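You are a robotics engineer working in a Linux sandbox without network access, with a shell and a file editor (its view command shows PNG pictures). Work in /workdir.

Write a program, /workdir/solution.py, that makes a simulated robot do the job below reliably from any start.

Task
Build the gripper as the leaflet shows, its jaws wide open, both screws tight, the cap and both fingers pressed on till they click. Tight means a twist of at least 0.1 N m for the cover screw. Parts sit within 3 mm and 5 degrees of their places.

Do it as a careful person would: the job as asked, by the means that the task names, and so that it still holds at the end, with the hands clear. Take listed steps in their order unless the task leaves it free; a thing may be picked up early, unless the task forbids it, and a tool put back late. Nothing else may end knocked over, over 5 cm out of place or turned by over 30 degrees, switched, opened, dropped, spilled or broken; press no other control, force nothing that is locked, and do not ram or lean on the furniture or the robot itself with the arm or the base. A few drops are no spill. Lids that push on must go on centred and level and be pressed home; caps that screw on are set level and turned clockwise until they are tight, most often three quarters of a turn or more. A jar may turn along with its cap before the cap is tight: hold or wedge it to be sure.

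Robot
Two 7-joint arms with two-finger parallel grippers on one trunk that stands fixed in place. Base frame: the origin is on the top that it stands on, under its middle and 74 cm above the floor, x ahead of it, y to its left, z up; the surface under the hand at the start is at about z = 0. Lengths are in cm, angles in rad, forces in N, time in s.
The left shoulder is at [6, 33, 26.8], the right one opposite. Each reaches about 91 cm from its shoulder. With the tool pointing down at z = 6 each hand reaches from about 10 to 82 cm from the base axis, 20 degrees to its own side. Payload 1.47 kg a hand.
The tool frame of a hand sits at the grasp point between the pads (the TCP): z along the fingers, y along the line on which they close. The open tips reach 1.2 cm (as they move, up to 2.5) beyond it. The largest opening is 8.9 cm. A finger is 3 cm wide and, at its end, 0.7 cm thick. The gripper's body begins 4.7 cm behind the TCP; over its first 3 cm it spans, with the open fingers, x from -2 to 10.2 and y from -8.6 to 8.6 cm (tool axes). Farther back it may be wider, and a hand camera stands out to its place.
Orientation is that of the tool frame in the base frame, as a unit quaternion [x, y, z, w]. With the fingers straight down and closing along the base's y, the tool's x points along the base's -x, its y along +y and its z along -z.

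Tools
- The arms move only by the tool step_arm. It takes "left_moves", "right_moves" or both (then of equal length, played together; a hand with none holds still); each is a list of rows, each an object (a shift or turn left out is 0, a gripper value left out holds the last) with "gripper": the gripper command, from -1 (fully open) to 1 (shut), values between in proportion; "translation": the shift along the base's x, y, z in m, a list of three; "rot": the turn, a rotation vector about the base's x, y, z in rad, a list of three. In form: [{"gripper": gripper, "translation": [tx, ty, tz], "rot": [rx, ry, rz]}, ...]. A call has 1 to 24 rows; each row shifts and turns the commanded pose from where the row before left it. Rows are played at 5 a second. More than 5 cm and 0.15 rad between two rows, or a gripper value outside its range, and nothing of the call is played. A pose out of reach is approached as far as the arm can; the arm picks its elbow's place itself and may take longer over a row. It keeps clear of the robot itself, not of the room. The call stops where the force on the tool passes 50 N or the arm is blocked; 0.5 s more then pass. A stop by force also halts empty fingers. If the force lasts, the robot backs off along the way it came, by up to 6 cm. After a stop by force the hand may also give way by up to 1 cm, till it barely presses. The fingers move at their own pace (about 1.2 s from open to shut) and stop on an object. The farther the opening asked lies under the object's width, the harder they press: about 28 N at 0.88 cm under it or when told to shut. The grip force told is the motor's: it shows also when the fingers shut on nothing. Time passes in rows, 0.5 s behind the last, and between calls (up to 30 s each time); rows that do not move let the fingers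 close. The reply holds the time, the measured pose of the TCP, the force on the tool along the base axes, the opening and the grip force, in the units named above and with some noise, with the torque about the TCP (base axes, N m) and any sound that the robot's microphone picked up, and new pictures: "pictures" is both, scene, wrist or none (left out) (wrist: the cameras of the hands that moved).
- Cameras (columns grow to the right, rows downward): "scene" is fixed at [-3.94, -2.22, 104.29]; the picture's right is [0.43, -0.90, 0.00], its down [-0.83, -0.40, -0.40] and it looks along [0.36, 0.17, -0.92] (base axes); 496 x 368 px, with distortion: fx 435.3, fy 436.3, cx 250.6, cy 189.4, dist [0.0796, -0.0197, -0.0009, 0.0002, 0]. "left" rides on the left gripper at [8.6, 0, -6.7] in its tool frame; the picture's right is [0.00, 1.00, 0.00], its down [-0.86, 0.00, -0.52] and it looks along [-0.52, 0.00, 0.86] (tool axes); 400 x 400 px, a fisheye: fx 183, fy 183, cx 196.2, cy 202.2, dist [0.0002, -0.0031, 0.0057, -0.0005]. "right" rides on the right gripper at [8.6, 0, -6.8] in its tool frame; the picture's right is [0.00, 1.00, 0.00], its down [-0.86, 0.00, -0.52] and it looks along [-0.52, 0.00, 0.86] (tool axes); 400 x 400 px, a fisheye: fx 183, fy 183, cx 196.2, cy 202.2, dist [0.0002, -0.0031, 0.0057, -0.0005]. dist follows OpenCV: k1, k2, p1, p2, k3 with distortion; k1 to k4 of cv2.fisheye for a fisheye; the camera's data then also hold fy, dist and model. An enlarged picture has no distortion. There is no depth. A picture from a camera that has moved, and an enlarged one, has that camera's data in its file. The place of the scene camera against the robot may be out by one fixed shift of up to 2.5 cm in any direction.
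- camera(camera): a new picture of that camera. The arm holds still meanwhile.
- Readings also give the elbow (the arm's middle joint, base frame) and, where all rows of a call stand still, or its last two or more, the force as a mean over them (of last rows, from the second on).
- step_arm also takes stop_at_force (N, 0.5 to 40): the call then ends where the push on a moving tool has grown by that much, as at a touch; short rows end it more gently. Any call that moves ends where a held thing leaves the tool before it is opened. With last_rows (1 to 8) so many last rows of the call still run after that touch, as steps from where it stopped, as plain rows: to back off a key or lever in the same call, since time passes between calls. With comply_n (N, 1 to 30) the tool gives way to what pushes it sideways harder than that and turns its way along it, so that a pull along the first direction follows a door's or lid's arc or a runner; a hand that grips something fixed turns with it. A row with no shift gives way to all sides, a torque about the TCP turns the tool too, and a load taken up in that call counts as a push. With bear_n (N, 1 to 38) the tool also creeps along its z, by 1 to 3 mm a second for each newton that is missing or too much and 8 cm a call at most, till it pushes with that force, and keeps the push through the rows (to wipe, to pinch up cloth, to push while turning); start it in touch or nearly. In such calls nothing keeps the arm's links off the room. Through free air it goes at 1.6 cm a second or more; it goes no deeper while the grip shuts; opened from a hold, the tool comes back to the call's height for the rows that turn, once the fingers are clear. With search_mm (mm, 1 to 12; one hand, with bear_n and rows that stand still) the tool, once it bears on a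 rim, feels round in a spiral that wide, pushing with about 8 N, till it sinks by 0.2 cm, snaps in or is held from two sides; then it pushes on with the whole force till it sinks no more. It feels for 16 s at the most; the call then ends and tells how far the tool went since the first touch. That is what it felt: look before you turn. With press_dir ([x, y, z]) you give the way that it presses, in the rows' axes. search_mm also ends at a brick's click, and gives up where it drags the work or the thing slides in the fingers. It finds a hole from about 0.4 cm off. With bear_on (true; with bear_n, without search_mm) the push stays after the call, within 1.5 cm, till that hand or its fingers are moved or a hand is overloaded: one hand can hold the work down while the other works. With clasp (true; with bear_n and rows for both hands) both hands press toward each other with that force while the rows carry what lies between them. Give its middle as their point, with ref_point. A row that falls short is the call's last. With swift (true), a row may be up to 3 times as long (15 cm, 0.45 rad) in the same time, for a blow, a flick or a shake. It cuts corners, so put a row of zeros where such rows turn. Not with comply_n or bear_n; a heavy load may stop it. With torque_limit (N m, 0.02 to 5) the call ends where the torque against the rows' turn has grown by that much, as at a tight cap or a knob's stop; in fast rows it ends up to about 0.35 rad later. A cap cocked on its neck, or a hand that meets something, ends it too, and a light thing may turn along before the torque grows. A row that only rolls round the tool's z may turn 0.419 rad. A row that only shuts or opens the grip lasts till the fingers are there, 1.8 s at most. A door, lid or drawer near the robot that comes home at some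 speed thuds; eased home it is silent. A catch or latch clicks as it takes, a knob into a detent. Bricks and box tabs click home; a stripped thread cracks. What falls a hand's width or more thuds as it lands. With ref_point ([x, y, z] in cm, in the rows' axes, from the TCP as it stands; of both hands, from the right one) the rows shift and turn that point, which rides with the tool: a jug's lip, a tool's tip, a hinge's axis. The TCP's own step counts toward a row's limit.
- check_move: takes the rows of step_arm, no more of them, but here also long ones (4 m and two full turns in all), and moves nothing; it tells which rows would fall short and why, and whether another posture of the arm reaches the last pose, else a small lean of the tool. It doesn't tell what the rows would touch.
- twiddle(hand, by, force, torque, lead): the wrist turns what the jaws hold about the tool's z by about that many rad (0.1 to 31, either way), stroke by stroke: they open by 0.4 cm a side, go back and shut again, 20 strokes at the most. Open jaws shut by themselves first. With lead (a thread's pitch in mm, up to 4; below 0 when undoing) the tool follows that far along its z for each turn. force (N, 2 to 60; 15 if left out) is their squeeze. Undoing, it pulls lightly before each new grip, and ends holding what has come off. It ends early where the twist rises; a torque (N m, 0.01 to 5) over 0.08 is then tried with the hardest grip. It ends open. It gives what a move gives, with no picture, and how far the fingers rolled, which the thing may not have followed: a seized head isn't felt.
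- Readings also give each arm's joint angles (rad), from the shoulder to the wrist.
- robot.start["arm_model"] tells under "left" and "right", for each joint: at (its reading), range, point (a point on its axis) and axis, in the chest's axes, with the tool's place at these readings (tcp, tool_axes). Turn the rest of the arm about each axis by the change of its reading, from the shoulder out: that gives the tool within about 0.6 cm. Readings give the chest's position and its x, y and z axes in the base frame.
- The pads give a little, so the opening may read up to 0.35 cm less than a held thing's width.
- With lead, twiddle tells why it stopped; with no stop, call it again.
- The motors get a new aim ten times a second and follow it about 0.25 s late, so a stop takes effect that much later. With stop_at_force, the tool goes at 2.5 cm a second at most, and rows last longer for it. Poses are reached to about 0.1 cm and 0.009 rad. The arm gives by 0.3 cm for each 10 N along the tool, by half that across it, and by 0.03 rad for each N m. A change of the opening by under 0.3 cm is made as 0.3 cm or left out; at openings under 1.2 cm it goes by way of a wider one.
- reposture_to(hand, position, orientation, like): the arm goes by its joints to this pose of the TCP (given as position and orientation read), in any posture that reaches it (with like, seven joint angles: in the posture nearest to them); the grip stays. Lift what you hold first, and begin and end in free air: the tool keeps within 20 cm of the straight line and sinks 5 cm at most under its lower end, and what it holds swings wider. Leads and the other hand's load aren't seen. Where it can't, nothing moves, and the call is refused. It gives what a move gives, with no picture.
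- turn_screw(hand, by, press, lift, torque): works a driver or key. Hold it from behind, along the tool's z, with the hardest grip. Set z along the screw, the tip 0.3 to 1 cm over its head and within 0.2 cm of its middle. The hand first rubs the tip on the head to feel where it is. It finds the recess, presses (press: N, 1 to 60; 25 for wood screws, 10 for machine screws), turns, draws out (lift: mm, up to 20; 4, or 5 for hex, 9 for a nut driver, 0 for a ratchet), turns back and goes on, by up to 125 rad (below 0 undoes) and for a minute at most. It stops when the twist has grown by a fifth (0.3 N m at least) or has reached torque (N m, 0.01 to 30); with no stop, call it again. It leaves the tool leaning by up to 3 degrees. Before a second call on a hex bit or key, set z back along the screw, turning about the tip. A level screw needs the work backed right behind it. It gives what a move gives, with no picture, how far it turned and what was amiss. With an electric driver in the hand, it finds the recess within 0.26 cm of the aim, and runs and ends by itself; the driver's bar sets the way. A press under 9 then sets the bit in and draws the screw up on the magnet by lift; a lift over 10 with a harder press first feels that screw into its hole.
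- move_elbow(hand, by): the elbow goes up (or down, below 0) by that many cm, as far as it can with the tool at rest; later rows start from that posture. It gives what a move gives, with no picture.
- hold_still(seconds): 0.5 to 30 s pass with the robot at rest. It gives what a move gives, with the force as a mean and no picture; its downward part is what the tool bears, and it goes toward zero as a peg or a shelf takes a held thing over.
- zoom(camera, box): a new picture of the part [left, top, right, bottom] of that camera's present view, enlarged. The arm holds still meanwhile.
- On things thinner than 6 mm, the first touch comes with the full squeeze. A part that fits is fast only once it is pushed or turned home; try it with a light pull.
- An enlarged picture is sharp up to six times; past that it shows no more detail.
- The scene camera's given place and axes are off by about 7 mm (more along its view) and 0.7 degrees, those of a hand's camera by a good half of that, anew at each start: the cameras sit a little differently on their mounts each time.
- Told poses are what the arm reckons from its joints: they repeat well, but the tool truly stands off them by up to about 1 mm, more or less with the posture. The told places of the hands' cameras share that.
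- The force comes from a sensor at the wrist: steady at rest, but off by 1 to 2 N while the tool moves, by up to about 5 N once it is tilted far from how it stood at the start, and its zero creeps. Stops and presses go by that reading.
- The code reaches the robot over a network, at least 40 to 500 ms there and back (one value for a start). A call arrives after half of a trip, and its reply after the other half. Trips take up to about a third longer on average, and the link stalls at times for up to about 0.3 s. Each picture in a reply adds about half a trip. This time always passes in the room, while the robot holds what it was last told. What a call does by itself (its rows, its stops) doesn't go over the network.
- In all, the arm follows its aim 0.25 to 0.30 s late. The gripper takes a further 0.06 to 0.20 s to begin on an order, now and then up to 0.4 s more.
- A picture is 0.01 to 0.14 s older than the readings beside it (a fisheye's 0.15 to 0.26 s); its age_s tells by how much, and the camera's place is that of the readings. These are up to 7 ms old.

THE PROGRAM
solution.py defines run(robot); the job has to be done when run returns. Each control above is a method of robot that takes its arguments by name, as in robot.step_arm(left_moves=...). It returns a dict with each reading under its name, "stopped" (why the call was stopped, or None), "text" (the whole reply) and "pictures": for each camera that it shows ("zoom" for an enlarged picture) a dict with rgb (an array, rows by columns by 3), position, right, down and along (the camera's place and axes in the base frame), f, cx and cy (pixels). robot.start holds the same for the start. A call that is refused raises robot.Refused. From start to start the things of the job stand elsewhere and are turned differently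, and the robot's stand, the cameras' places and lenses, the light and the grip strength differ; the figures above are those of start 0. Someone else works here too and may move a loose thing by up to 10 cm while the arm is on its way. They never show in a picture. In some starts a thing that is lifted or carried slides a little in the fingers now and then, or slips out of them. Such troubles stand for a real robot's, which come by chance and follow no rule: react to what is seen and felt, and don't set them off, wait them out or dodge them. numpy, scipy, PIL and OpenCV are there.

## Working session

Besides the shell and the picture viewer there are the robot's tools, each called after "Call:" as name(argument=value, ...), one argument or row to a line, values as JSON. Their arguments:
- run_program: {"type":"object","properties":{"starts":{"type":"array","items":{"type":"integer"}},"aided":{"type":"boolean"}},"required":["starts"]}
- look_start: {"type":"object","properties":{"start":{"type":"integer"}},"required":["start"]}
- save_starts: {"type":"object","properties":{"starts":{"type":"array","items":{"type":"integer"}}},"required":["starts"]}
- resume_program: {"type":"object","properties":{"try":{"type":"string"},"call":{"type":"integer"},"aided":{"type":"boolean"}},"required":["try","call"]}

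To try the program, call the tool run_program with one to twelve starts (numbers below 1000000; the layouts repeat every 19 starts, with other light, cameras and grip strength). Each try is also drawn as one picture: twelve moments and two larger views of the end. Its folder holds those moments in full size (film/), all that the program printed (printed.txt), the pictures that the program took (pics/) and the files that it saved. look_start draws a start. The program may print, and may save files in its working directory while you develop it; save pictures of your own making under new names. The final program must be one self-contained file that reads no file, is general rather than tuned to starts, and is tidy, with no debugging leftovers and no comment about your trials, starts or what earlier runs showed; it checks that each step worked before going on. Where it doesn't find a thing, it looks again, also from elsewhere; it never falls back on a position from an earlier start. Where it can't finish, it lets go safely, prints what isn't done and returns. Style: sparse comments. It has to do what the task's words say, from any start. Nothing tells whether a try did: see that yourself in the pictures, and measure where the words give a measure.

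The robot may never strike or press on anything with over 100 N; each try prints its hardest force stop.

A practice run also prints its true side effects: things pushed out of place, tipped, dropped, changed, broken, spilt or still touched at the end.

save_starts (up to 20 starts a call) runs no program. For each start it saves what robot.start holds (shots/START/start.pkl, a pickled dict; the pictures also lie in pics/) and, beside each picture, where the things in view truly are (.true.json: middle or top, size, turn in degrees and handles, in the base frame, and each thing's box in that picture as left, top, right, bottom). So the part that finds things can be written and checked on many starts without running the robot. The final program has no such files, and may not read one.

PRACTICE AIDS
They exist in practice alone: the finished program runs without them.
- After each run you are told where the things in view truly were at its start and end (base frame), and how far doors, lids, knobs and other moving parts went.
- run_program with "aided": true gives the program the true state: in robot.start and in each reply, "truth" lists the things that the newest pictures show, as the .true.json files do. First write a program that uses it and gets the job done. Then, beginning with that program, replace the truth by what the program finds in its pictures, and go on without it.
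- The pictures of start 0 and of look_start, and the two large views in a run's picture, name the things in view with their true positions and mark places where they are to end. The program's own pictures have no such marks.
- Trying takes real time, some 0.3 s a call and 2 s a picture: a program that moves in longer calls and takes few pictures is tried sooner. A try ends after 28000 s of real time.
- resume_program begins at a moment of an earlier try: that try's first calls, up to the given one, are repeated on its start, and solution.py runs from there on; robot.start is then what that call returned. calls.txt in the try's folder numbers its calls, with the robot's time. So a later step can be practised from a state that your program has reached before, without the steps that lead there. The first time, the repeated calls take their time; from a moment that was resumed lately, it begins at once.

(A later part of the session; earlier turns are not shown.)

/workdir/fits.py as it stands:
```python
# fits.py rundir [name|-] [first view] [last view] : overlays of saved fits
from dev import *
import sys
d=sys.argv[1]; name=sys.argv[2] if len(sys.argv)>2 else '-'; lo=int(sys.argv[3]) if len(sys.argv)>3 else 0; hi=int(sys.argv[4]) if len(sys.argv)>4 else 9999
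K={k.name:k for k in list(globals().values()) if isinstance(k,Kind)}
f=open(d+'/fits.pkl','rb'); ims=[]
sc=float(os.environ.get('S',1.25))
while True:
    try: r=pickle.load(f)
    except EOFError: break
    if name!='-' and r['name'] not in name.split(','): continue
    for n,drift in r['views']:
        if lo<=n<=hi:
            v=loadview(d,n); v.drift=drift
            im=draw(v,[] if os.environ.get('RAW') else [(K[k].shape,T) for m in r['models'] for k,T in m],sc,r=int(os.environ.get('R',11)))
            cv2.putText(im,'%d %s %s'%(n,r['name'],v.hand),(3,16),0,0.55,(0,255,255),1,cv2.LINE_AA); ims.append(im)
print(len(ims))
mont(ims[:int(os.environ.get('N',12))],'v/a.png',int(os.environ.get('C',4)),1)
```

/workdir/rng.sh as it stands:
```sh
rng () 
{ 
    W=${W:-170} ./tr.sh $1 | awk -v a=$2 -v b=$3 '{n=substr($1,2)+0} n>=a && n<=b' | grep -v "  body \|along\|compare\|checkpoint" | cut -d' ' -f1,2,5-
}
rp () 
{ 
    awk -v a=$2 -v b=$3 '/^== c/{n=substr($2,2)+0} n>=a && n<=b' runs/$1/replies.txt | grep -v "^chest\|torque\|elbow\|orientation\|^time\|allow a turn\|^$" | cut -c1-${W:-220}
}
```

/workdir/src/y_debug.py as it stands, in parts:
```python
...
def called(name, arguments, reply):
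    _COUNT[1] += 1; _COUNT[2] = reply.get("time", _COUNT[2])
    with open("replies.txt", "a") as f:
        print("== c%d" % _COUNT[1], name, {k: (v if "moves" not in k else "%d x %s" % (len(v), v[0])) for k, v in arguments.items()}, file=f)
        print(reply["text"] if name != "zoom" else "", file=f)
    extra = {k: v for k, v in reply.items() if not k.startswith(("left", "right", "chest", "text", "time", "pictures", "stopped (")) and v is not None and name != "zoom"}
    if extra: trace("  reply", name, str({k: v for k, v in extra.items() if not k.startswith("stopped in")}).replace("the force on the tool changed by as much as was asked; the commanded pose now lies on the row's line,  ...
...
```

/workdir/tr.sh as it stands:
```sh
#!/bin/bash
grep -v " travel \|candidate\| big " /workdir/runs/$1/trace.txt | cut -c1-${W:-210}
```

Call:
run_program(
  starts=[55,40,44,46],
)

```text
start 55: the program ran to its end; ended at 1781 s after 961 calls; force stops 0; side effects: none; picture: runs/046_start55/film.png
truly, at the start (base frame, cm): gripper body middle [32.1, 3.2, 4.4], turned -95.0 degrees; toothed slide middle [27.3, 33.1, 2.6], turned -92.0 degrees; red finger pad middle [46.4, 36.3, 2.5], turned 108.0 degrees; toothed slide middle [22.0, -8.9, 1.7], turned 101.0 degrees; red finger pad middle [29.7, 17.6, 2.5], turned 175.0 degrees; brass pinion middle [29.7, -8.5, 1.3], turned 91.0 degrees; blue slotted cover middle [35.3, -23.5, 1.3], turned -90.0 degrees; flanged bush middle [42.4, -10.2, 0.8], turned -107.0 degrees; gripper finger middle [50.2, 34.8, 1.0], turned -5.0 degrees; gripper finger middle [37.4, 19.8, 1.9], turned -55.0 degrees; yellow shaft cap middle [36.5, -13.7, 1.2], turned 66.0 degrees; cover screw middle [12.2, -41.9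, 0.4], turned 79.0 degrees; cover screw middle [19.1, -16.5, 0.4], turned -140.0 degrees; gripper leaflet middle [62.5, 1.3, 13.3], turned -92.0 degrees; cross screwdriver middle [44.3, -26.5, 2.4], turned -90.0 degrees; cover board middle [36.8, -26.5, 0.9], turned -90.0 degrees
truly, at the end (base frame, cm): gripper body middle [32.1, 3.2, 4.4], turned -96.0 degrees; toothed slide middle [31.9, 1.4, 6.7], turned 85.0 degrees; red finger pad middle [32.4, 6.4, 11.0], turned -96.0 degrees; toothed slide middle [32.2, 5.1, 6.7], turned -96.0 degrees; red finger pad middle [31.8, 0.1, 10.9], turned 85.0 degrees; brass pinion middle [32.1, 3.2, 6.3], turned -58.0 degrees; blue slotted cover middle [32.1, 3.2, 6.5], turned -95.0 degrees; flanged bush middle [32.1, 3.2, 6.9], turned -81.0 degrees; gripper finger middle [31.6, -1.1, 9.3], turned 85.0 degrees; gripper finger middle [32.5, 7.6, 9.3], turned -96.0 degrees; yellow shaft cap middle [32.1, 3.2, 8.5], turned 177.0 degrees; cover screw middle [32.7, 9.2, 6.5], turned -67.0 degrees; cover screw middle [31.5, -2.8, 6.5], turned -93.0 degrees
While putting a screw in: no way to take the screw as it lay.
While putting a finger in: the finger had to be laid down first.
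The gripper is built.

start 40: the program ran to its end; ended at 1681 s after 992 calls; force stops 0; side effects: none; picture: runs/046_start40/film.png
truly, at the start (base frame, cm): gripper body middle [23.7, 8.4, 4.4], turned -92.0 degrees; toothed slide middle [20.1, 37.4, 2.6], turned -91.0 degrees; red finger pad middle [10.9, 10.1, 1.6], turned -5.0 degrees; toothed slide middle [19.1, 48.8, 1.7], turned -130.0 degrees; red finger pad middle [33.5, 13.7, 1.6], turned 63.0 degrees; brass pinion middle [29.0, -5.1, 1.3], turned -102.0 degrees; blue slotted cover middle [25.3, -18.5, 1.3], turned -90.0 degrees; flanged bush middle [34.2, 0.4, 0.8], turned 77.0 degrees; gripper finger middle [30.1, 25.7, 1.9], turned -126.0 degrees; gripper finger middle [39.7, 9.7, 1.0], turned -102.0 degrees; yellow shaft cap middle [12.2, -39.7, 0.7], turned -121.0 degrees; cover screw middle [22.2, -33.9, 0.8], turned -113.0 degrees; cover screw middle [22.2, -42.6, 0.4], turned -170.0 degrees; cross screwdriver middle [34.3, -21.5, 2.4], turned -90.0 degrees; gripper leaflet middle [52.3, 5.0, 13.3], turned -90.0 degrees; cover board middle [26.8, -21.5, 0.9], turned -90.0 degrees
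truly, at the end (base frame, cm): gripper body middle [23.8, 8.5, 4.4], turned -92.0 degrees; toothed slide middle [23.8, 10.2, 6.7], turned -92.0 degrees; red finger pad middle [23.9, 11.5, 10.9], turned -92.0 degrees; toothed slide middle [23.7, 6.6, 6.7], turned 88.0 degrees; red finger pad middle [23.6, 5.2, 10.9], turned 87.0 degrees; brass pinion middle [23.7, 8.4, 6.3], turned 54.0 degrees; blue slotted cover middle [23.8, 8.4, 6.5], turned -92.0 degrees; flanged bush middle [23.8, 8.5, 6.9], turned 22.0 degrees; gripper finger middle [23.9, 12.7, 9.3], turned -92.0 degrees; gripper finger middle [23.6, 4.1, 9.3], turned 87.0 degrees; yellow shaft cap middle [23.8, 8.5, 8.5], turned -128.0 degrees; cover screw middle [23.6, 2.5, 6.5], turned -137.0 degrees; cover screw middle [24.0, 14.4, 6.5], turned 70.0 degrees
While putting a cap in: no way to take the cap as it lay.
While putting a finger in: the finger had to be laid down first.
The gripper is built.

start 44: the program ran to its end; ended at 2081 s after 1026 calls; force stops 0; side effects: none; picture: runs/046_start44/film.png
truly, at the start (base frame, cm): gripper body middle [33.0, -0.3, 4.4], turned -99.0 degrees; toothed slide middle [28.0, 33.6, 2.6], turned -93.0 degrees; red finger pad middle [45.1, 29.2, 2.5], turned -134.0 degrees; toothed slide middle [44.4, -5.3, 1.7], turned 36.0 degrees; brass pinion middle [45.9, 10.2, 1.3], turned 153.0 degrees; blue slotted cover middle [35.3, -23.5, 1.3], turned -90.0 degrees; flanged bush middle [34.9, -45.4, 0.8], turned -40.0 degrees; gripper finger middle [34.7, 41.1, 1.4], turned 87.0 degrees; gripper finger middle [18.6, 18.7, 1.0], turned 180.0 degrees; yellow shaft cap middle [53.2, -27.0, 0.7], turned 43.0 degrees; cover screw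 middle [21.0, -36.0, 0.4], turned 31.0 degrees; cover screw middle [22.6, -18.2, 0.8], turned -178.0 degrees; cross screwdriver middle [44.3, -26.5, 2.4], turned -90.0 degrees; cover board middle [36.8, -26.5, 0.9], turned -90.0 degrees; gripper leaflet middle [63.2, 2.6, 13.3], turned -90.0 degrees; jaw board middle [34.7, 27.8, 0.5], turned -93.0 degrees
truly, at the end (base frame, cm): gripper body middle [33.0, -0.4, 4.4], turned -99.0 degrees; toothed slide middle [33.3, 1.5, 6.7], turned -99.0 degrees; red finger pad middle [32.5, -3.5, 10.9], turned 81.0 degrees; toothed slide middle [32.7, -2.2, 6.7], turned 81.0 degrees; red finger pad middle [33.5, 2.8, 10.9], turned -99.0 degrees; brass pinion middle [33.0, -0.3, 6.3], turned -169.0 degrees; blue slotted cover middle [33.0, -0.3, 6.5], turned -99.0 degrees; flanged bush middle [33.0, -0.4, 6.9], turned -104.0 degrees; gripper finger middle [33.7, 4.0, 9.3], turned -99.0 degrees; gripper finger middle [32.3, -4.7, 9.3], turned 81.0 degrees; yellow shaft cap middle [33.0, -0.4, 8.5], turned -25.0 degrees; cover screw middle [32.1, -6.3, 6.5], turned -86.0 degrees; cover screw middle [33.9, 5.6, 6.5], turned 121.0 degrees
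While putting a screw in: the screw had to be laid down first.
While putting the screwdriver back: the other hand got no grip on the screwdriver.
While putting a finger in: the finger had to be laid down first.
While putting a finger in: the finger had to be laid down first.
The gripper is built.

start 46: the program ran to its end; ended at 2204 s after 1150 calls; force stops 1, the hardest at 50 N; side effects: none; picture: runs/046_start46/film.png
truly, at the start (base frame, cm): gripper body middle [37.5, -22.3, 4.4], turned -92.0 degrees; toothed slide middle [29.8, 12.0, 2.6], turned -90.0 degrees; red finger pad middle [38.8, -11.8, 1.6], turned -134.0 degrees; toothed slide middle [11.3, 2.1, 1.7], turned 87.0 degrees; red finger pad middle [37.4, 18.4, 2.5], turned -71.0 degrees; brass pinion middle [22.9, -54.5, 1.9], turned -114.0 degrees; blue slotted cover middle [35.3, -43.5, 1.3], turned -90.0 degrees; flanged bush middle [39.9, -54.0, 1.7], turned 99.0 degrees; gripper finger middle [19.9, -15.0, 1.0], turned 145.0 degrees; gripper finger middle [21.1, -4.6, 1.0], turned -118.0 degrees; yellow shaft cap middle [20.4, -62.4, 0.7], turned 114.0 degrees; cover screw middle [28.6, -27.3, 0.4], turned -17.0 degrees; cover screw middle [15.9, -55.6, 0.4], turned 64.0 degrees; cross screwdriver middle [44.3, -46.5, 2.4], turned -90.0 degrees; cover board middle [36.8, -46.5, 0.9], turned -90.0 degrees; jaw board middle [36.8, 6.5, 0.5], turned -90.0 degrees
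truly, at the end (base frame, cm): gripper body middle [37.6, -22.3, 4.4], turned -92.0 degrees; toothed slide middle [37.6, -20.6, 6.7], turned -92.0 degrees; red finger pad middle [37.5, -25.5, 10.9], turned 87.0 degrees; toothed slide middle [37.6, -24.1, 6.7], turned 88.0 degrees; red finger pad middle [37.6, -19.3, 10.9], turned -92.0 degrees; brass pinion middle [37.6, -22.4, 6.3], turned 167.0 degrees; blue slotted cover middle [37.6, -22.3, 6.5], turned 88.0 degrees; flanged bush middle [37.6, -22.3, 6.9], turned -143.0 degrees; gripper finger middle [37.5, -26.7, 9.3], turned 88.0 degrees; gripper finger middle [37.7, -18.1, 9.3], turned -92.0 degrees; yellow shaft cap middle [37.6, -22.3, 8.5], turned 38.0 degrees; cover screw middle [37.8, -16.3, 6.5], turned 114.0 degrees; cover screw middle [37.4, -28.3, 6.5], turned -142.0 degrees; hose chart middle [46.7, 72.0, 13.3], turned -90.0 degrees; air test panel middle [26.3, 72.0, 2.1], turned -90.0 degrees
While tightening the screws: no clear way.
While tightening the screws: the screwdriver had to be laid down first.
While putting a finger in: the finger does not sit in its place.
While putting a finger in: the finger had to be laid down first.
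The gripper is built.
```

```bash
cd /workdir && . ./rng.sh; grep -n "RETRY\|shov\|refused\|50 N\|NO POSE" runs/046_start{55,40,44,46}/trace.txt | cut -c1-250 | sed 's/runs.046_//; s/.trace.txt//'
```

```text
start55:110:c263 v90 t421 cpu47 refused right [ 0.43 -0.05  0.08  2.69 -0.89 -0.26  0.22] glided [ 0.29 -0.01 -0.27  0.02  0.11  0.01 -0.1 ]
start55:125:c291 v101 t459 cpu54 shoving 86 5.06
start55:126:c291 v101 t459 cpu54   shove right [ 12.88 -39.51   2.31 -83.5  137.03] [ 0.11 -0.99  0.  ] [ 4.83 -0.75  3.14] 5.06
start55:128:c296 v101 t477 cpu54   shove down [ 0.06  0.03 -0.21 -0.12  0.16  0.08] [ 0.1 -0.3  0.7]
start55:129:c298 v101 t484 cpu54   shoved [ 0.83 -6.95 -0.06 -0.12  0.16  0.08] [0.2 0.2 1.1]
start55:130:c300 v101 t488 cpu54 RETRY no way to take the screw as it lay
start55:401:c783 v224 t1484 cpu116 RETRY the finger had to be laid down first
start40:124:c280 v98 t395 cpu46 refused left [0.54 0.15 0.02 1.39 0.18 2.28 0.29] glided [-1.03  0.69  1.75 -0.   -0.41  0.02  0.77]
start40:351:c700 v201 t1208 cpu103 shoving 14 0.68
start40:352:c700 v201 t1208 cpu103   shove right [ 14.78 -37.52   2.31  57.83 137.03] [-0.53 -0.85  0.  ] [ 4.15 -0.75  0.  ] 0.68
start40:354:c704 v201 t1230 cpu103   shove down [ 0.06 -0.03 -0.17 -0.15 -0.   -0.25] [-0.5 -1.   0.1]
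start40:355:c706 v201 t1236 cpu103   shoved [-3.68 -5.99 -0.07 -0.15 -0.   -0.25] [-0.5 -0.9 -0.7]
start40:356:c708 v201 t1240 cpu103 RETRY no way to take the cap as it lay
start40:385:c781 v220 t1359 cpu116 RETRY the finger had to be laid down first
start40:418:c869 v237 t1498 cpu126 refused left [ 0.4  -0.5  -0.05  2.43 -1.89 -0.52 -0.67] glided [ 0.24 -0.01 -0.16 -0.04 -0.19  0.09  0.16]
start44:113:c276 v91 t505 cpu50 RETRY the screw had to be laid down first
start44:124:c320 v100 t590 cpu55 refused right [ 0.06  0.   -0.02  2.44  1.81  0.62 -1.97] glided [ 0.01 -0.   -0.02  0.    0.    0.    0.  ]
start44:333:c644 v184 t1360 cpu86 RETRY the other hand got no grip on the screwdriver
start44:384:c784 v217 t1637 cpu109 RETRY the finger had to be laid down first
start44:392:c809 v221 t1681 cpu111 refused left [ 1.07 -0.11  0.04  2.49 -0.79  0.6  -1.56] glided [-0.41 -0.02  0.41  0.01  0.07 -0.04 -0.04]
start44:421:c863 v235 t1788 cpu121 RETRY the finger had to be laid down first
start46:122:c299 v96 t521 cpu57 refused left [ 0.78 -0.04  0.28  2.45 -0.11 -0.14 -0.95] glided [-0.2  -0.    0.26 -0.    0.29  0.01 -0.25]
start46:123:c305 v96 t528 cpu57 refused left [ 0.91 -0.13  0.03  2.83 -0.11 -0.87  0.05] glided [-0.09  0.    0.08 -0.   -0.02 -0.    0.02]
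start46:246:c508 v150 t963 cpu76 RETRY no clear way
start46:256:c563 v155 t1078 cpu84 RETRY the screwdriver had to be laid down first
start46:409:c900 v231 t1766 cpu124 refused left [ 0.72  0.49 -0.02  1.74 -1.35 -0.89  0.92] glided [-0.52  0.08  0.67  0.02 -0.19  0.26 -0.07]
start46:427:c918 v239 t1794 cpu126 RETRY the finger does not sit in its place
start46:453:c972 v254 t1890 cpu135   reply step_arm {'stopped': 'stopped in row 16 (right hand): the force on the tool passed its limit at 50 N (the readings are from after the stop); the commanded pose is now the measured one', 'h
start46:455:c973 v254 t1892 cpu135   reply step_arm {'stops so far': '1, the hardest at 50 N'}
start46:457:c974 v254 t1894 cpu135   reply reposture_to {'stops so far': '1, the hardest at 50 N'}
start46:458:c976 v255 t1897 cpu135   reply reposture_to {'stops so far': '1, the hardest at 50 N'}
start46:459:c977 v255 t1899 cpu135   reply reposture_to {'stops so far': '1, the hardest at 50 N'}
start46:460:c979 v256 t1902 cpu135   reply reposture_to {'stops so far': '1, the hardest at 50 N'}
start46:464:c981 v257 t1908 cpu140   reply step_arm {'stops so far': '1, the hardest at 50 N'}
start46:465:c982 v257 t1911 cpu140   reply reposture_to {'stops so far': '1, the hardest at 50 N'}
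start46:466:c983 v257 t1913 cpu140   reply reposture_to {'stops so far': '1, the hardest at 50 N'}
start46:467:c984 v257 t1915 cpu140   reply reposture_to {'stops so far': '1, the hardest at 50 N'}
start46:469:c986 v258 t1917 cpu140   reply step_arm {'stops so far': '1, the hardest at 50 N'}
start46:470:c987 v258 t1920 cpu140   reply step_arm {'stops so far': '1, the hardest at 50 N'}
start46:472:c988 v258 t1922 cpu140   reply step_arm {'stops so far': '1, the hardest at 50 N'}
start46:473:c989 v258 t1923 cpu140   reply step_arm {'stops so far': '1, the hardest at 50 N'}
start46:475:c990 v258 t1924 cpu140   reply step_arm {'stops so far': '1, the hardest at 50 N'}
start46:476:c991 v258 t1926 cpu140   reply step_arm {'stops so far': '1, the hardest at 50 N'}
start46:477:c992 v258 t1928 cpu140   reply reposture_to {'stops so far': '1, the hardest at 50 N'}
start46:479:c994 v259 t1930 cpu140   reply step_arm {'stops so far': '1, the hardest at 50 N'}
start46:480:c995 v259 t1934 cpu140   reply step_arm {'stops so far': '1, the hardest at 50 N'}
start46:481:c996 v259 t1935 cpu140   reply step_arm {'stops so far': '1, the hardest at 50 N'}
start46:482:c997 v259 t1936 cpu140   reply step_arm {'stops so far': '1, the hardest at 50 N'}
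start46:483:c998 v259 t1938 cpu140   reply step_arm {'stops so far': '1, the hardest at 50 N'}
start46:484:c998 v259 t1938 cpu140 RETRY the finger had to be laid down first
start46:486:c999 v259 t1939 cpu140   reply reposture_to {'stops so far': '1, the hardest at 50 N'}
start46:487:c1001 v260 t1942 cpu140   reply reposture_to {'stops so far': '1, the hardest at 50 N'}
start46:488:c1002 v260 t1944 cpu140   reply reposture_to {'stops so far': '1, the hardest at 50 N'}
start46:489:c1004 v261 t1947 cpu140   reply reposture_to {'stops so far': '1, the hardest at 50 N'}
start46:493:c1006 v262 t1950 cpu141   reply step_arm {'stops so far': '1, the hardest at 50 N'}
start46:494:c1007 v262 t1952 cpu141   reply reposture_to {'stops so far': '1, the hardest at 50 N'}
start46:495:c1008 v262 t1954 cpu141   reply reposture_to {'stops so far': '1, the hardest at 50 N'}
start46:497:c1010 v263 t1956 cpu142   reply step_arm {'stops so far': '1, the hardest at 50 N'}
start46:498:c1011 v263 t1959 cpu142   reply step_arm {'stops so far': '1, the hardest at 50 N'}
start46:500:c1012 v263 t1961 cpu142   reply step_arm {'stops so far': '1, the hardest at 50 N'}
start46:501:c1013 v263 t1962 cpu142   reply step_arm {'stops so far': '1, the hardest at 50 N'}
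start46:503:c1014 v263 t1963 cpu142   reply step_arm {'stops so far': '1, the hardest at 50 N'}
start46:504:c1015 v263 t1965 cpu142   reply step_arm {'stops so far': '1, the hardest at 50 N'}
start46:505:c1016 v263 t1967 cpu142   reply reposture_to {'stops so far': '1, the hardest at 50 N'}
start46:506:c1017 v263 t1970 cpu142   reply reposture_to {'stops so far': '1, the hardest at 50 N'}
start46:507:c1018 v263 t1972 cpu142   reply reposture_to {'stops so far': '1, the hardest at 50 N'}
start46:508:c1019 v263 t1973 cpu142   reply reposture_to {'stops so far': '1, the hardest at 50 N'}
start46:513:c1022 v265 t1976 cpu142   reply step_arm {'stops so far': '1, the hardest at 50 N'}
start46:514:c1023 v265 t1979 cpu142   reply reposture_to {'stops so far': '1, the hardest at 50 N'}
start46:515:c1024 v265 t1981 cpu142   reply reposture_to {'stops so far': '1, the hardest at 50 N'}
start46:516:c1025 v265 t1983 cpu142   reply reposture_to {'stops so far': '1, the hardest at 50 N'}
start46:521:c1028 v267 t1986 cpu143   reply step_arm {'stops so far': '1, the hardest at 50 N'}
start46:526:c1031 v269 t1989 cpu143   reply step_arm {'stops so far': '1, the hardest at 50 N'}
start46:527:c1032 v269 t1993 cpu143   reply step_arm {'stops so far': '1, the hardest at 50 N'}
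start46:529:c1033 v269 t1994 cpu143   reply step_arm {'stops so far': '1, the hardest at 50 N'}
start46:530:c1034 v269 t1996 cpu143   reply step_arm {'stops so far': '1, the hardest at 50 N'}
start46:531:c1035 v269 t1997 cpu143   reply step_arm {'stops so far': '1, the hardest at 50 N'}
start46:534:c1038 v271 t2001 cpu144   reply reposture_to {'stops so far': '1, the hardest at 50 N'}
start46:535:c1039 v271 t2003 cpu144   reply reposture_to {'stops so far': '1, the hardest at 50 N'}
start46:537:c1040 v271 t2005 cpu144   reply step_arm {'stops so far': '1, the hardest at 50 N'}
start46:538:c1041 v271 t2006 cpu144   reply reposture_to {'stops so far': '1, the hardest at 50 N'}
start46:539:c1042 v271 t2008 cpu144   reply reposture_to {'stops so far': '1, the hardest at 50 N'}
start46:541:c1044 v272 t2010 cpu144   reply step_arm {'stops so far': '1, the hardest at 50 N'}
start46:542:c1045 v272 t2014 cpu144   reply step_arm {'stopped': "stopped in row 16 (right hand): touch", 'heard': 'snap', 'stops so far': '1, the hardest at 50 N'}
start46:544:c1046 v272 t2016 cpu144   reply step_arm {'stops so far': '1, the hardest at 50 N'}
start46:546:c1047 v272 t2018 cpu144   reply reposture_to {'stops so far': '1, the hardest at 50 N'}
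start46:547:c1048 v272 t2021 cpu144   reply reposture_to {'stops so far': '1, the hardest at 50 N'}
start46:548:c1049 v272 t2024 cpu144   reply reposture_to {'stops so far': '1, the hardest at 50 N'}
start46:549:c1050 v272 t2026 cpu144   reply reposture_to {'stops so far': '1, the hardest at 50 N'}
start46:550:c1051 v272 t2028 cpu144   reply reposture_to {'stops so far': '1, the hardest at 50 N'}
start46:551:c1053 v273 t2030 cpu144   reply reposture_to {'stops so far': '1, the hardest at 50 N'}
start46:552:c1054 v273 t2033 cpu144   reply reposture_to {'stops so far': '1, the hardest at 50 N'}
start46:553:c1056 v274 t2035 cpu145   reply reposture_to {'stops so far': '1, the hardest at 50 N'}
start46:557:c1058 v275 t2040 cpu147   reply step_arm {'stops so far': '1, the hardest at 50 N'}
start46:558:c1059 v275 t2042 cpu147   reply reposture_to {'stops so far': '1, the hardest at 50 N'}
start46:559:c1060 v275 t2044 cpu147   reply reposture_to {'stops so far': '1, the hardest at 50 N'}
start46:560:c1061 v275 t2046 cpu147   reply reposture_to {'stops so far': '1, the hardest at 50 N'}
start46:562:c1063 v276 t2048 cpu147   reply step_arm {'stops so far': '1, the hardest at 50 N'}
start46:563:c1064 v276 t2051 cpu147   reply step_arm {'stops so far': '1, the hardest at 50 N'}
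start46:565:c1065 v276 t2053 cpu147   reply step_arm {'stops so far': '1, the hardest at 50 N'}
start46:566:c1066 v276 t2054 cpu147   reply step_arm {'stops so far': '1, the hardest at 50 N'}
start46:568:c1067 v276 t2056 cpu147   reply step_arm {'stops so far': '1, the hardest at 50 N'}
start46:569:c1068 v276 t2057 cpu147   reply step_arm {'stops so far': '1, the hardest at 50 N'}
start46:570:c1069 v276 t2060 cpu147   reply reposture_to {'stops so far': '1, the hardest at 50 N'}
start46:575:c1072 v278 t2063 cpu147   reply step_arm {'stops so far': '1, the hardest at 50 N'}
start46:576:c1073 v278 t2067 cpu150   reply step_arm {'stops so far': '1, the hardest at 50 N'}
start46:577:c1074 v278 t2069 cpu150   reply step_arm {'stops so far': '1, the hardest at 50 N'}
start46:578:c1075 v278 t2070 cpu150   reply step_arm {'stops so far': '1, the hardest at 50 N'}
start46:579:c1076 v278 t2072 cpu150   reply step_arm {'stops so far': '1, the hardest at 50 N'}
start46:580:c1077 v278 t2073 cpu150   reply step_arm {'stops so far': '1, the hardest at 50 N'}
start46:581:c1078 v278 t2074 cpu150   reply step_arm {'stops so far': '1, the hardest at 50 N'}
start46:582:c1078 v278 t2074 cpu150 refused right [ 0.46 -1.41  0.08  2.15 -0.09  1.73 -0.67] glided [-0.81 -0.02 -0.12 -0.02  0.43  0.09 -0.63]
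start46:583:c1079 v278 t2076 cpu150   reply reposture_to {'stops so far': '1, the hardest at 50 N'}
start46:584:c1080 v278 t2078 cpu150   reply reposture_to {'stops so far': '1, the hardest at 50 N'}
start46:589:c1083 v280 t2082 cpu150   reply step_arm {'stops so far': '1, the hardest at 50 N'}
start46:593:c1086 v282 t2085 cpu151   reply step_arm {'stops so far': '1, the hardest at 50 N'}
start46:594:c1087 v282 t2091 cpu151   reply step_arm {'stops so far': '1, the hardest at 50 N'}
start46:596:c1088 v282 t2092 cpu151   reply step_arm {'stops so far': '1, the hardest at 50 N'}
start46:597:c1089 v282 t2094 cpu151   reply step_arm {'stops so far': '1, the hardest at 50 N'}
start46:598:c1090 v282 t2095 cpu151   reply step_arm {'stops so far': '1, the hardest at 50 N'}
start46:601:c1093 v284 t2099 cpu152   reply reposture_to {'stops so far': '1, the hardest at 50 N'}
start46:603:c1094 v284 t2102 cpu152   reply reposture_to {'stops so far': '1, the hardest at 50 N'}
start46:604:c1095 v284 t2105 cpu152   reply reposture_to {'stops so far': '1, the hardest at 50 N'}
start46:605:c1096 v284 t2108 cpu152   reply reposture_to {'stops so far': '1, the hardest at 50 N'}
start46:606:c1097 v284 t2110 cpu152   reply reposture_to {'stops so far': '1, the hardest at 50 N'}
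start46:607:c1099 v285 t2113 cpu152   reply reposture_to {'stops so far': '1, the hardest at 50 N'}
start46:608:c1100 v285 t2115 cpu152   reply reposture_to {'stops so far': '1, the hardest at 50 N'}
start46:609:c1102 v286 t2118 cpu152   reply reposture_to {'stops so far': '1, the hardest at 50 N'}
start46:613:c1104 v287 t2122 cpu154   reply step_arm {'stops so far': '1, the hardest at 50 N'}
start46:614:c1105 v287 t2124 cpu154   reply reposture_to {'stops so far': '1, the hardest at 50 N'}
start46:615:c1106 v287 t2125 cpu154   reply reposture_to {'stops so far': '1, the hardest at 50 N'}
start46:617:c1108 v288 t2128 cpu154   reply step_arm {'stops so far': '1, the hardest at 50 N'}
start46:618:c1109 v288 t2130 cpu154   reply step_arm {'stops so far': '1, the hardest at 50 N'}
start46:620:c1110 v288 t2132 cpu154   reply step_arm {'stops so far': '1, the hardest at 50 N'}
start46:621:c1111 v288 t2133 cpu154   reply step_arm {'stops so far': '1, the hardest at 50 N'}
start46:623:c1112 v288 t2135 cpu154   reply step_arm {'stops so far': '1, the hardest at 50 N'}
start46:624:c1113 v288 t2136 cpu154   reply step_arm {'stops so far': '1, the hardest at 50 N'}
start46:625:c1114 v288 t2138 cpu154   reply reposture_to {'stops so far': '1, the hardest at 50 N'}
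start46:626:c1115 v288 t2140 cpu154   reply reposture_to {'stops so far': '1, the hardest at 50 N'}
start46:627:c1116 v288 t2142 cpu154   reply reposture_to {'stops so far': '1, the hardest at 50 N'}
start46:632:c1119 v290 t2145 cpu155   reply step_arm {'stops so far': '1, the hardest at 50 N'}
start46:633:c1120 v290 t2147 cpu155   reply reposture_to {'stops so far': '1, the hardest at 50 N'}
start46:634:c1121 v290 t2149 cpu155   reply reposture_to {'stops so far': '1, the hardest at 50 N'}
start46:639:c1124 v292 t2153 cpu155   reply step_arm {'stops so far': '1, the hardest at 50 N'}
start46:643:c1127 v294 t2156 cpu156   reply step_arm {'stops so far': '1, the hardest at 50 N'}
start46:644:c1128 v294 t2158 cpu156   reply step_arm {'stopped': "stopped in row 6 (right hand): touch", 'stops so far': '1, the hardest at 50 N'}
start46:646:c1129 v294 t2176 cpu156   reply step_arm {'the right tool went since the first touch': [-0.02, -0.08, -0.01], 'stops so far': '1, the hardest at 50 N'}
start46:648:c1130 v294 t2178 cpu156   reply step_arm {'stops so far': '1, the hardest at 50 N'}
start46:649:c1131 v294 t2180 cpu156   reply step_arm {'stops so far': '1, the hardest at 50 N'}
start46:650:c1132 v294 t2181 cpu156   reply step_arm {'stops so far': '1, the hardest at 50 N'}
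start46:653:c1135 v296 t2184 cpu156   reply reposture_to {'stops so far': '1, the hardest at 50 N'}
start46:654:c1136 v296 t2186 cpu156   reply reposture_to {'stops so far': '1, the hardest at 50 N'}
start46:656:c1137 v296 t2188 cpu156   reply step_arm {'stops so far': '1, the hardest at 50 N'}
start46:657:c1138 v296 t2190 cpu156   reply reposture_to {'stops so far': '1, the hardest at 50 N'}
start46:658:c1140 v297 t2193 cpu156   reply reposture_to {'stops so far': '1, the hardest at 50 N'}
start46:659:c1141 v297 t2195 cpu156   reply reposture_to {'stops so far': '1, the hardest at 50 N'}
start46:660:c1143 v298 t2197 cpu157   reply reposture_to {'stops so far': '1, the hardest at 50 N'}
start46:666:c1145 v299 t2202 cpu157   reply reposture_to {'stops so far': '1, the hardest at 50 N'}
start46:667:c1146 v299 t2203 cpu157   reply reposture_to {'stops so far': '1, the hardest at 50 N'}
```

```bash
cd /workdir && sed -i 's/"pictures", "stopped (")/"pictures", "stopped (", "stops so far")/' src/y_debug.py && . ./rng.sh; rng 046_start46 480 570 | grep -v "stops so far" | cut -c1-170; echo ....; awk '{n=substr($1,2)+0} n>=890 && n<=974' runs/046_start46/trace.txt | grep -v "  body" | cut -d' ' -f1,2,5- | cut -c1-190; rp 046_start46 970 973 | grep -v "^left"
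```

```text
c482 v144   reply step_arm {'stopped': "stopped in row 9 (left hand): touch"}
c482 v144 driver in tool [ -0.36  -0.3   18.99 179.75 178.13] depth [0.01 0.01 0.31] axis [0.   0.01] q7 2.38
c483 v144   twist 1.57 dz -0.01 [ 0.3 -0.2  7.2] [0.09 0.01 0.  ] q7 0.86 2.95
c484 v144   twist 1.57 dz 0.00 [ 0.6 -0.1  6. ] [-0.02  0.   -0.01] q7 -0.69 2.95
c485 v144   twist 1.57 dz -0.03 [ 1.  -1.7  7.7] [-0.18  0.11 -0.01] q7 -2.19 2.95
c491 v146 height [   6.      0.01    5.69 -146.95    0.21] [0.74 0.74 0.51 0.46]
c497 v148   reply step_arm {'stopped': "stopped in row 8 (left hand): touch"}
c497 v148 driver in tool [ -0.56  -0.38  18.95 179.79 177.67] depth [0.03 0.07 0.15] axis [-0.    0.04] q7 2.40
c498 v148   twist 1.57 dz -0.15 [0.6 0.5 6.8] [ 0.13 -0.02  0.  ] q7 0.86 2.95
c499 v148   reply step_arm {'stopped': 'stopped in row 16 (left hand): the torque grew by the amount asked; the commanded pose is now the measured one'}
c499 v148   twist 0.96 dz -0.01 [ 0.4 -0.1  0.7] [-0.04 -0.01 -0.01] q7 -0.09 2.95
c500 v148   reply step_arm {'stopped': 'stopped in row 23 (left hand): the torque grew by the amount asked; the commanded pose is now the measured one'}
c500 v148   twist 0.25 dz -0.01 [0.4 0.1 0.6] [-0.01  0.08  0.02] q7 -0.34 2.95
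c506 v150 height [   6.01    0.01    5.66 -146.95    0.25] [0.72 0.72 0.42 0.44]
c508 v150 RETRY no clear way
c517 v151 held 1 [-0.14 -0.31 -0.16  0.63 -1.82  0.05] 0.60 26.65 84
c525 v151 closed right screwdriver gap 3.36 width 3.18 [ 3.  -1.7  1.5]
c542 v154 identify screwdriver 0.61/45.7 0.64/50.8 0.44/18.1
c542 v154 inspect right screwdriver 3 [ 43.83 -57.2    1.43 163.55  86.57] True [ 43.84 -57.22   1.53  87.27  87.04] low 0.75 0.65 1.00
c542 v154 pick right screwdriver cost 1.16 grasp [-1.79  0.   14.4  -0.   90.  ] tool [ 44.52 -42.94   4.06 -92.73 177.04]
c547 v155 last look [ 0.02 -0.01 -0.01 -0.16  0.01  0.28] 0.75 53.86
c549 v155 down [-0.03 -0.01 -0.05  0.12  0.23 -0.22] [ 0.7 -0.5 -0.5]
c551 v155 closed right screwdriver gap 3.36 width 3.18 [ 0.8 -0.6 -0.3]
c563 v155 RETRY the screwdriver had to be laid down first
c570 v158 identify screwdriver 0.70/59.4 0.67/55.7 0.63/47.4
c570 v158 inspect right screwdriver 3 [13.78 -9.5   0.39 38.06 85.8 ] True [13.73 -9.51  0.6   0.84 86.92] low -0.15 0.68 1.00
....
c890 v231 down [-0.03  0.03  0.03 -0.02 -0.15  0.17] [0.4 0.2 0.7]
c892 v231 closed left finger gap 1.80 width 1.80 [0.6 0.  0.7]
c900 v231 refused left [ 0.72  0.49 -0.02  1.74 -1.35 -0.89  0.92] glided [-0.52  0.08  0.67  0.02 -0.19  0.26 -0.07]
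c902 v232 held 1 [-0.02  0.19 -0.02 -0.12 -0.46  0.04] 0.67 23.31 36
c903 v233 compare [-0.11 -0.01  0.01 -0.11 -1.25 -0.24] 0.75 0.75 23.31
c903 v233   jaw [-0.02 -0.    0.    0.    0.    0.  ] 0.72 11.31 [0.72]
c907 v235   along [21.23 21.34 21.17  7.52  5.03  7.48  4.67]
c907 v235 compare [ 0.    0.    0.   -0.    0.04 -0.01] 0.72 0.70 53.91
c907 v235   jaw [-0.   -0.02 -0.    0.03 -0.02  0.37] 0.70 22.21 [0.7]
c910 v237 compare [-0.04 -0.    0.02  0.04 -0.49 -0.  ] 0.74 0.69 48.81
c910 v237   jaw [ 0.3  -0.03 -0.01  0.03 -0.04  0.21] 0.69 14.21 [0.69 0.65 0.72 0.43 0.44 0.38 0.27]
c912 v237   reply step_arm {'stopped': "stopped in row 8 (left hand): touch"}
c912 v237   descent left 1.45 [-0.03  0.04 -1.45  0.02  0.03  0.23] [ 0.9 -0.1  1.7]
c913 v237   reply step_arm {'stopped': 'stopped in row 3 (left hand): it sank and bears again, or is held from two sides; the commanded pose is now the measured one', 'the left tool went sin
c913 v237   felt left 0.15 [-0.1   0.28 -0.15  0.69 -0.78  1.05] [-0.6  0.1  1.7]
c918 v239 verify finger [-0.27  0.01  0.15  0.12 -0.15 -1.  ] 0.75 0.74 body [ 37.44 -22.14  -0.01  87.96   0.09]
c918 v239 RETRY the finger does not sit in its place
c918 v239 checkpoint finger_918
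c928 v242 identify finger 0.77/52.2 0.25/-5.9 0.31/-1.1 0.29/-2.1 0.29/-2.2 0.77/52.2
c928 v242 inspect right finger 3 [ 37.44 -26.7    7.08  87.12   0.09] False [ 37.44 -26.7    7.08  87.12   0.09] low 7.08 0.77 0.56
c933 v244 verify finger [-0.29  0.03  0.13  0.11 -0.11 -1.24] 0.79 0.78 body [ 37.58 -22.39  -0.04  88.02   0.09]
c933 v244 pick right finger cost 0.24 grasp [ -0.     0.     3.02 180.   180.  ] tool [ 37.45 -26.7   10.09 -92.7  179.78]
c937 v245 last look [-0.02  0.02  0.04  0.02  0.    0.01] 0.84 30.21
c939 v245 down [ 0.04 -0.03 -0.    0.    0.09 -0.07] [ 0.5 -1.   0. ]
c941 v245 closed right finger gap 1.99 width 2.00 [ 0.6 -1.1  0.2]
c947 v246 held 1 [-0.06 -0.04 -0.04 -0.21 -0.6   0.12] 0.74 19.61 1
c948 v247 compare [-0.02 -0.03  0.03  0.27  0.07 -0.17] 0.76 0.76 23.21
c948 v247   jaw [0.   0.   0.   0.01 0.   0.01] 0.80 11.31 [0.8]
c954 v249   along [11.08  9.77  7.11  3.88  6.91  3.71 -2.62]
c954 v249 compare [-0.   -0.    0.    0.03 -0.01  0.06] 0.77 0.76 25.01
c954 v249   jaw [-0.01 -0.01 -0.    0.02 -0.01  0.01] 0.64 19.61 [0.64 0.64 0.64 0.4  0.4  0.3  0.16]
c957 v251 compare [-0.03 -0.04  0.02  0.23  0.    0.28] 0.81 0.81 17.31
c957 v251   jaw [0.   0.   0.   0.01 0.   0.02] 0.73 10.31 [0.73]
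c959 v251   descent left 0.15 [-0.04  0.04 -0.15 -0.06  0.03 -0.15] [ 1.1 -0.2  1.8]
c964 v253 verify finger [-0.02 -0.05  0.08  0.21  0.08  0.33] 0.74 0.71 body [ 37.55 -22.38   0.03  87.96   0.21]
c967 v253 checkpoint finger_967
c972 v254   reply step_arm {'stopped': 'stopped in row 16 (right hand): the force on the tool passed its limit at 50 N (the readings are from after the stop); the commanded pose is now the m
c972 v254   press 28 [0.32 0.11 0.1 ] [ 1.3 -0.6 -0.4] snap
c973 v254   reply step_arm {'stops so far': '1, the hardest at 50 N'}
c973 v254 checkpoint finger_973
c974 v254   reply reposture_to {'stops so far': '1, the hardest at 50 N'}
== c970 zoom {'camera': 'right', 'box': [118, 117, 275, 274]}
== c971 step_arm {'right_moves': "5 x {'translation': [0.0, 0.0, -0.0069], 'rot': [0.0, 0.0, 0.0]}"}
right_position: [37.68, -18.22, 14.62]
right_wrist_force: [0.6, -0.5, 0.0]
right_finger_gap: 0.0
right_finger_force: 20.2
right_joint angles: [0.45, -0.291, -0.014, 2.594, -0.003, 0.838, -1.105]
== c972 step_arm {'right_moves': "23 x {'translation': [0.0, 0.0, -0.0013], 'rot': [0.0, 0.0, 0.0]}", 'stop_at_force': 28}
right_position: [38.04, -18.1, 14.16]
right_wrist_force: [1.3, -0.6, -0.4]
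right_finger_gap: 0.91
right_finger_force: 0.8
right_joint angles: [0.449, -0.271, -0.016, 2.59, -0.002, 0.817, -1.108]
heard: snap
stops so far: 1, the hardest at 50 N
stopped in row 16 (right hand): the force on the tool passed its limit at 50 N (the readings are from after the stop); the commanded pose is now the measured one
== c973 step_arm {'right_moves': "5 x {'translation': [-0.0006, -0.0002, 0.0098], 'rot': [-0.0011, 0.0006, 0.0]}"}
right_position: [37.62, -18.22, 19.04]
right_wrist_force: [0.6, -0.6, -0.1]
right_finger_gap: 0.0
right_finger_force: 0.1
right_joint angles: [0.449, -0.368, -0.012, 2.52, -0.003, 0.988, -1.105]
stops so far: 1, the hardest at 50 N
```

```bash
cd /workdir && . ./rng.sh; awk '{n=substr($1,2)+0} n>=605 && n<=680' runs/046_start44/trace.txt | grep -v "  body" | cut -d' ' -f1,2,5- | cut -c1-190; echo; awk '{n=substr($1,2)+0} n>=690 && n<=740' runs/046_start40/trace.txt | grep -v "  body" | cut -d' ' -f1,2,5- | cut -c1-190; grep -n "cap" runs/0[0-3]*_start{2,21}/trace.txt | grep "pick\|RETRY" | cut -c1-200
```

```text
c605 v177   twist 1.57 dz -0.02 [ 0.3 -0.5  6.5] [0.16 0.05 0.  ] q7 -0.89 2.97
c606 v177   twist 1.56 dz -0.03 [0.3 0.4 6.9] [ 0.32  0.26 -0.02] q7 -2.42 2.97
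c612 v179   along [10.54 10.49  8.91 10.31  7.2   8.11  6.52]
c612 v179 compare [ 0.04  0.01  0.02 -0.09  0.57 -0.02] 0.77 0.66 23.69
c612 v179 height [  6.02   0.     5.71 152.54   0.65] [0.67 0.69 0.55 0.5 ]
c616 v181   along [7.64 7.62 6.92 7.59 7.07 7.83 6.16]
c616 v181 compare [-0.01  0.   -0.    0.01 -0.14  0.01] 0.82 0.86 15.53
c618 v181   reply step_arm {'stopped': "stopped in row 8 (left hand): touch"}
c618 v181 driver in tool [ -2.72   0.05  18.62  -0.3  170.48] depth [-0.13  0.06  0.2 ] axis [ 0.03 -0.01] q7 2.35
c619 v181   twist 1.57 dz -0.11 [-0.9  0.5  7.3] [0.2  0.28 0.02] q7 0.80 2.97
c620 v181   twist 1.58 dz -0.03 [0.1 0.1 5.9] [ 0.11 -0.05 -0.01] q7 -0.90 2.97
c621 v181   reply step_arm {'stopped': 'stopped in row 18 (left hand): the torque grew by the amount asked; the commanded pose is now the measured one'}
c621 v181   twist 1.05 dz -0.01 [ 0.4 -0.8  1.2] [ 0.12  0.05 -0.03] q7 -1.97 2.97
c622 v181   reply step_arm {'stopped': 'stopped in row 23 (left hand): the torque grew by the amount asked; the commanded pose is now the measured one'}
c622 v181   twist 0.27 dz -0.02 [ 0.9 -0.7  1.1] [0.13 0.07 0.08] q7 -2.21 2.97
c628 v183   along [9.97 9.68 8.46 9.76 6.83 9.47 5.95]
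c628 v183 compare [ 0.01  0.    0.   -0.02  0.34 -0.01] 0.78 0.63 22.09
c628 v183 height [  6.02   0.01   5.64 152.54   0.72] [0.75 0.68 0.57 0.49]
c639 v184 held 1 [-0.27  0.04 -0.1   0.05  0.66 -0.  ] 0.67 26.97 84
c643 v184   reply step_arm {'stopped': "stopped in row 20 (right hand): touch"}
c644 v184 RETRY the other hand got no grip on the screwdriver
c651 v185 held 1 [-0.29  0.33 -0.14 -0.62 -0.41 -0.11] 0.63 26.49 84
c657 v185 closed right screwdriver gap 3.32 width 3.18 [ 2.5 -2.3 -0.7]
c667 v185 checkpoint putting_667
c674 v188 identify screwdriver 0.64/51.0 0.64/50.0 0.43/15.5
c674 v188 inspect right screwdriver 3 [ 44.01 -36.93   1.57 157.07  86.92] True [ 43.99 -36.94   1.61  88.28  87.1 ] low 0.81 0.64 1.00
c674 v188 checkpoint bush_674

c690 v198 checkpoint cap_690
c700 v201 identify cap 0.75/28.0 0.75/28.2 0.64/17.1 0.29/-2.5
c700 v201 inspect right cap 3 [ 12.15 -39.7   -0.07   0.75   0.32] True [ 12.16 -39.71  -0.07 -19.63   0.04] low -0.07 0.75 0.97
c700 v201 shoving 14 0.68
c700 v201   shove right [ 14.78 -37.52   2.31  57.83 137.03] [-0.53 -0.85  0.  ] [ 4.15 -0.75  0.  ] 0.68
c704 v201   reply step_arm {'stopped': "stopped in row 19 (right hand): touch"}
c704 v201   shove down [ 0.06 -0.03 -0.17 -0.15 -0.   -0.25] [-0.5 -1.   0.1]
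c706 v201   shoved [-3.68 -5.99 -0.07 -0.15 -0.   -0.25] [-0.5 -0.9 -0.7]
c708 v201 RETRY no way to take the cap as it lay
c708 v201 checkpoint cap_708
c715 v203 candidate cap [  8.74 -45.13   0.67] 0.75
c723 v206 identify cap 0.75/26.1 0.75/26.2 0.65/16.1 0.25/-4.1
c723 v206 inspect right cap 3 [  8.86 -45.21  -0.03  -0.5    0.28] True [  8.86 -45.2   -0.03 164.38   0.05] low -0.03 0.76 0.97
c723 v206 pick right cap cost 2.38 grasp [ -0.16   0.     3.37 180.   150.  ] tool [  8.88 -45.36   3.34 -79.88 150.02]
c726 v207 last look [-0.07  0.03 -0.01  0.   -0.02  0.  ] 0.69 21.21
c728 v207 down [ 0.04 -0.02  0.04  0.14 -0.16  0.17] [-0.1  0.1  0.3]
c730 v207 closed right cap gap 2.20 width 2.20 [-0.2  0.2  0.4]
c737 v208 held 1 [-0.12 -0.04  0.11 -0.01 -0.43 -0.12] 0.78 16.21 1
c738 v209 compare [-0.11 -0.01  0.1   0.16 -0.48 -0.11] 0.71 0.71 17.11
runs/034_start21/trace.txt:356:c703 v198 t1507 cpu102 pick right cap cost 3.36 grasp [ -0.79   0.     3.25 180.   135.  ] tool [ 13.05 -39.63   3.31  -4.04 135.02]
runs/034_start21/trace.txt:364:c729 v201 t1552 cpu104 pick right cap cost 4.05 grasp [ -1.37   0.     2.96  -0.   120.  ] tool [ 13.5  -40.2    3.01 154.61 120.02]
runs/034_start21/trace.txt:373:c771 v204 t1631 cpu106 pick right cap cost 4.19 grasp [ -0.79   0.     3.25 180.   135.  ] tool [ 12.89 -40.07   3.33 -37.33 135.01]
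runs/034_start21/trace.txt:381:c807 v207 t1699 cpu108 pick right cap cost 4.90 grasp [ -1.2    0.     2.86  -0.   120.  ] tool [ 12.78 -40.65   2.93 116.22 119.96]
runs/034_start21/trace.txt:392:c844 v216 t1768 cpu111 pick right cap cost 5.08 grasp [ -0.79   0.     3.25 180.   135.  ] tool [ 12.38 -40.35   3.32 -79.12 135.  ]
runs/034_start21/trace.txt:400:c866 v219 t1804 cpu112 pick right cap cost 5.76 grasp [ -1.2    0.     2.86  -0.   120.  ] tool [ 12.92 -40.6    2.94 122.19 119.98]
runs/034_start21/trace.txt:407:c886 v223 t1841 cpu114 pick right cap cost 6.64 grasp [ -1.2    0.     2.86  -0.   120.  ] tool [ 12.87 -40.62   2.93 120.81 119.97]
runs/034_start21/trace.txt:414:c905 v227 t1875 cpu115 pick right cap cost 6.78 grasp [ -0.59   0.     3.12 180.   150.  ] tool [ 12.68 -40.02   3.2  -45.99 149.96]
runs/034_start21/trace.txt:424:c938 v235 t1933 cpu118 pick right cap cost 7.46 grasp [ -1.37   0.     2.96  -0.   120.  ] tool [ 12.94 -40.77   3.01 120.42 119.98]
runs/034_start21/trace.txt:431:c958 v239 t1969 cpu120 pick right cap cost 7.76 grasp [ -0.16   0.     3.37 180.   150.  ] tool [ 12.4  -39.68   3.44 -31.57 149.99]
runs/034_start21/trace.txt:437:c974 v242 t1996 cpu121 pick right cap cost 7.88 grasp [ -0.79   0.     3.25 180.   135.  ] tool [  12.05  -40.35    3.32 -103.35  134.98]
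runs/034_start21/trace.txt:445:c997 v245 t2037 cpu123 pick right cap cost 8.49 grasp [ -1.2    0.     2.86  -0.   120.  ] tool [ 12.65 -40.71   2.92 110.23 119.97]
```

```bash
cd /workdir && S=1.2 python3 fits.py runs/046_start46 compare 234 237
```

```text
4
```

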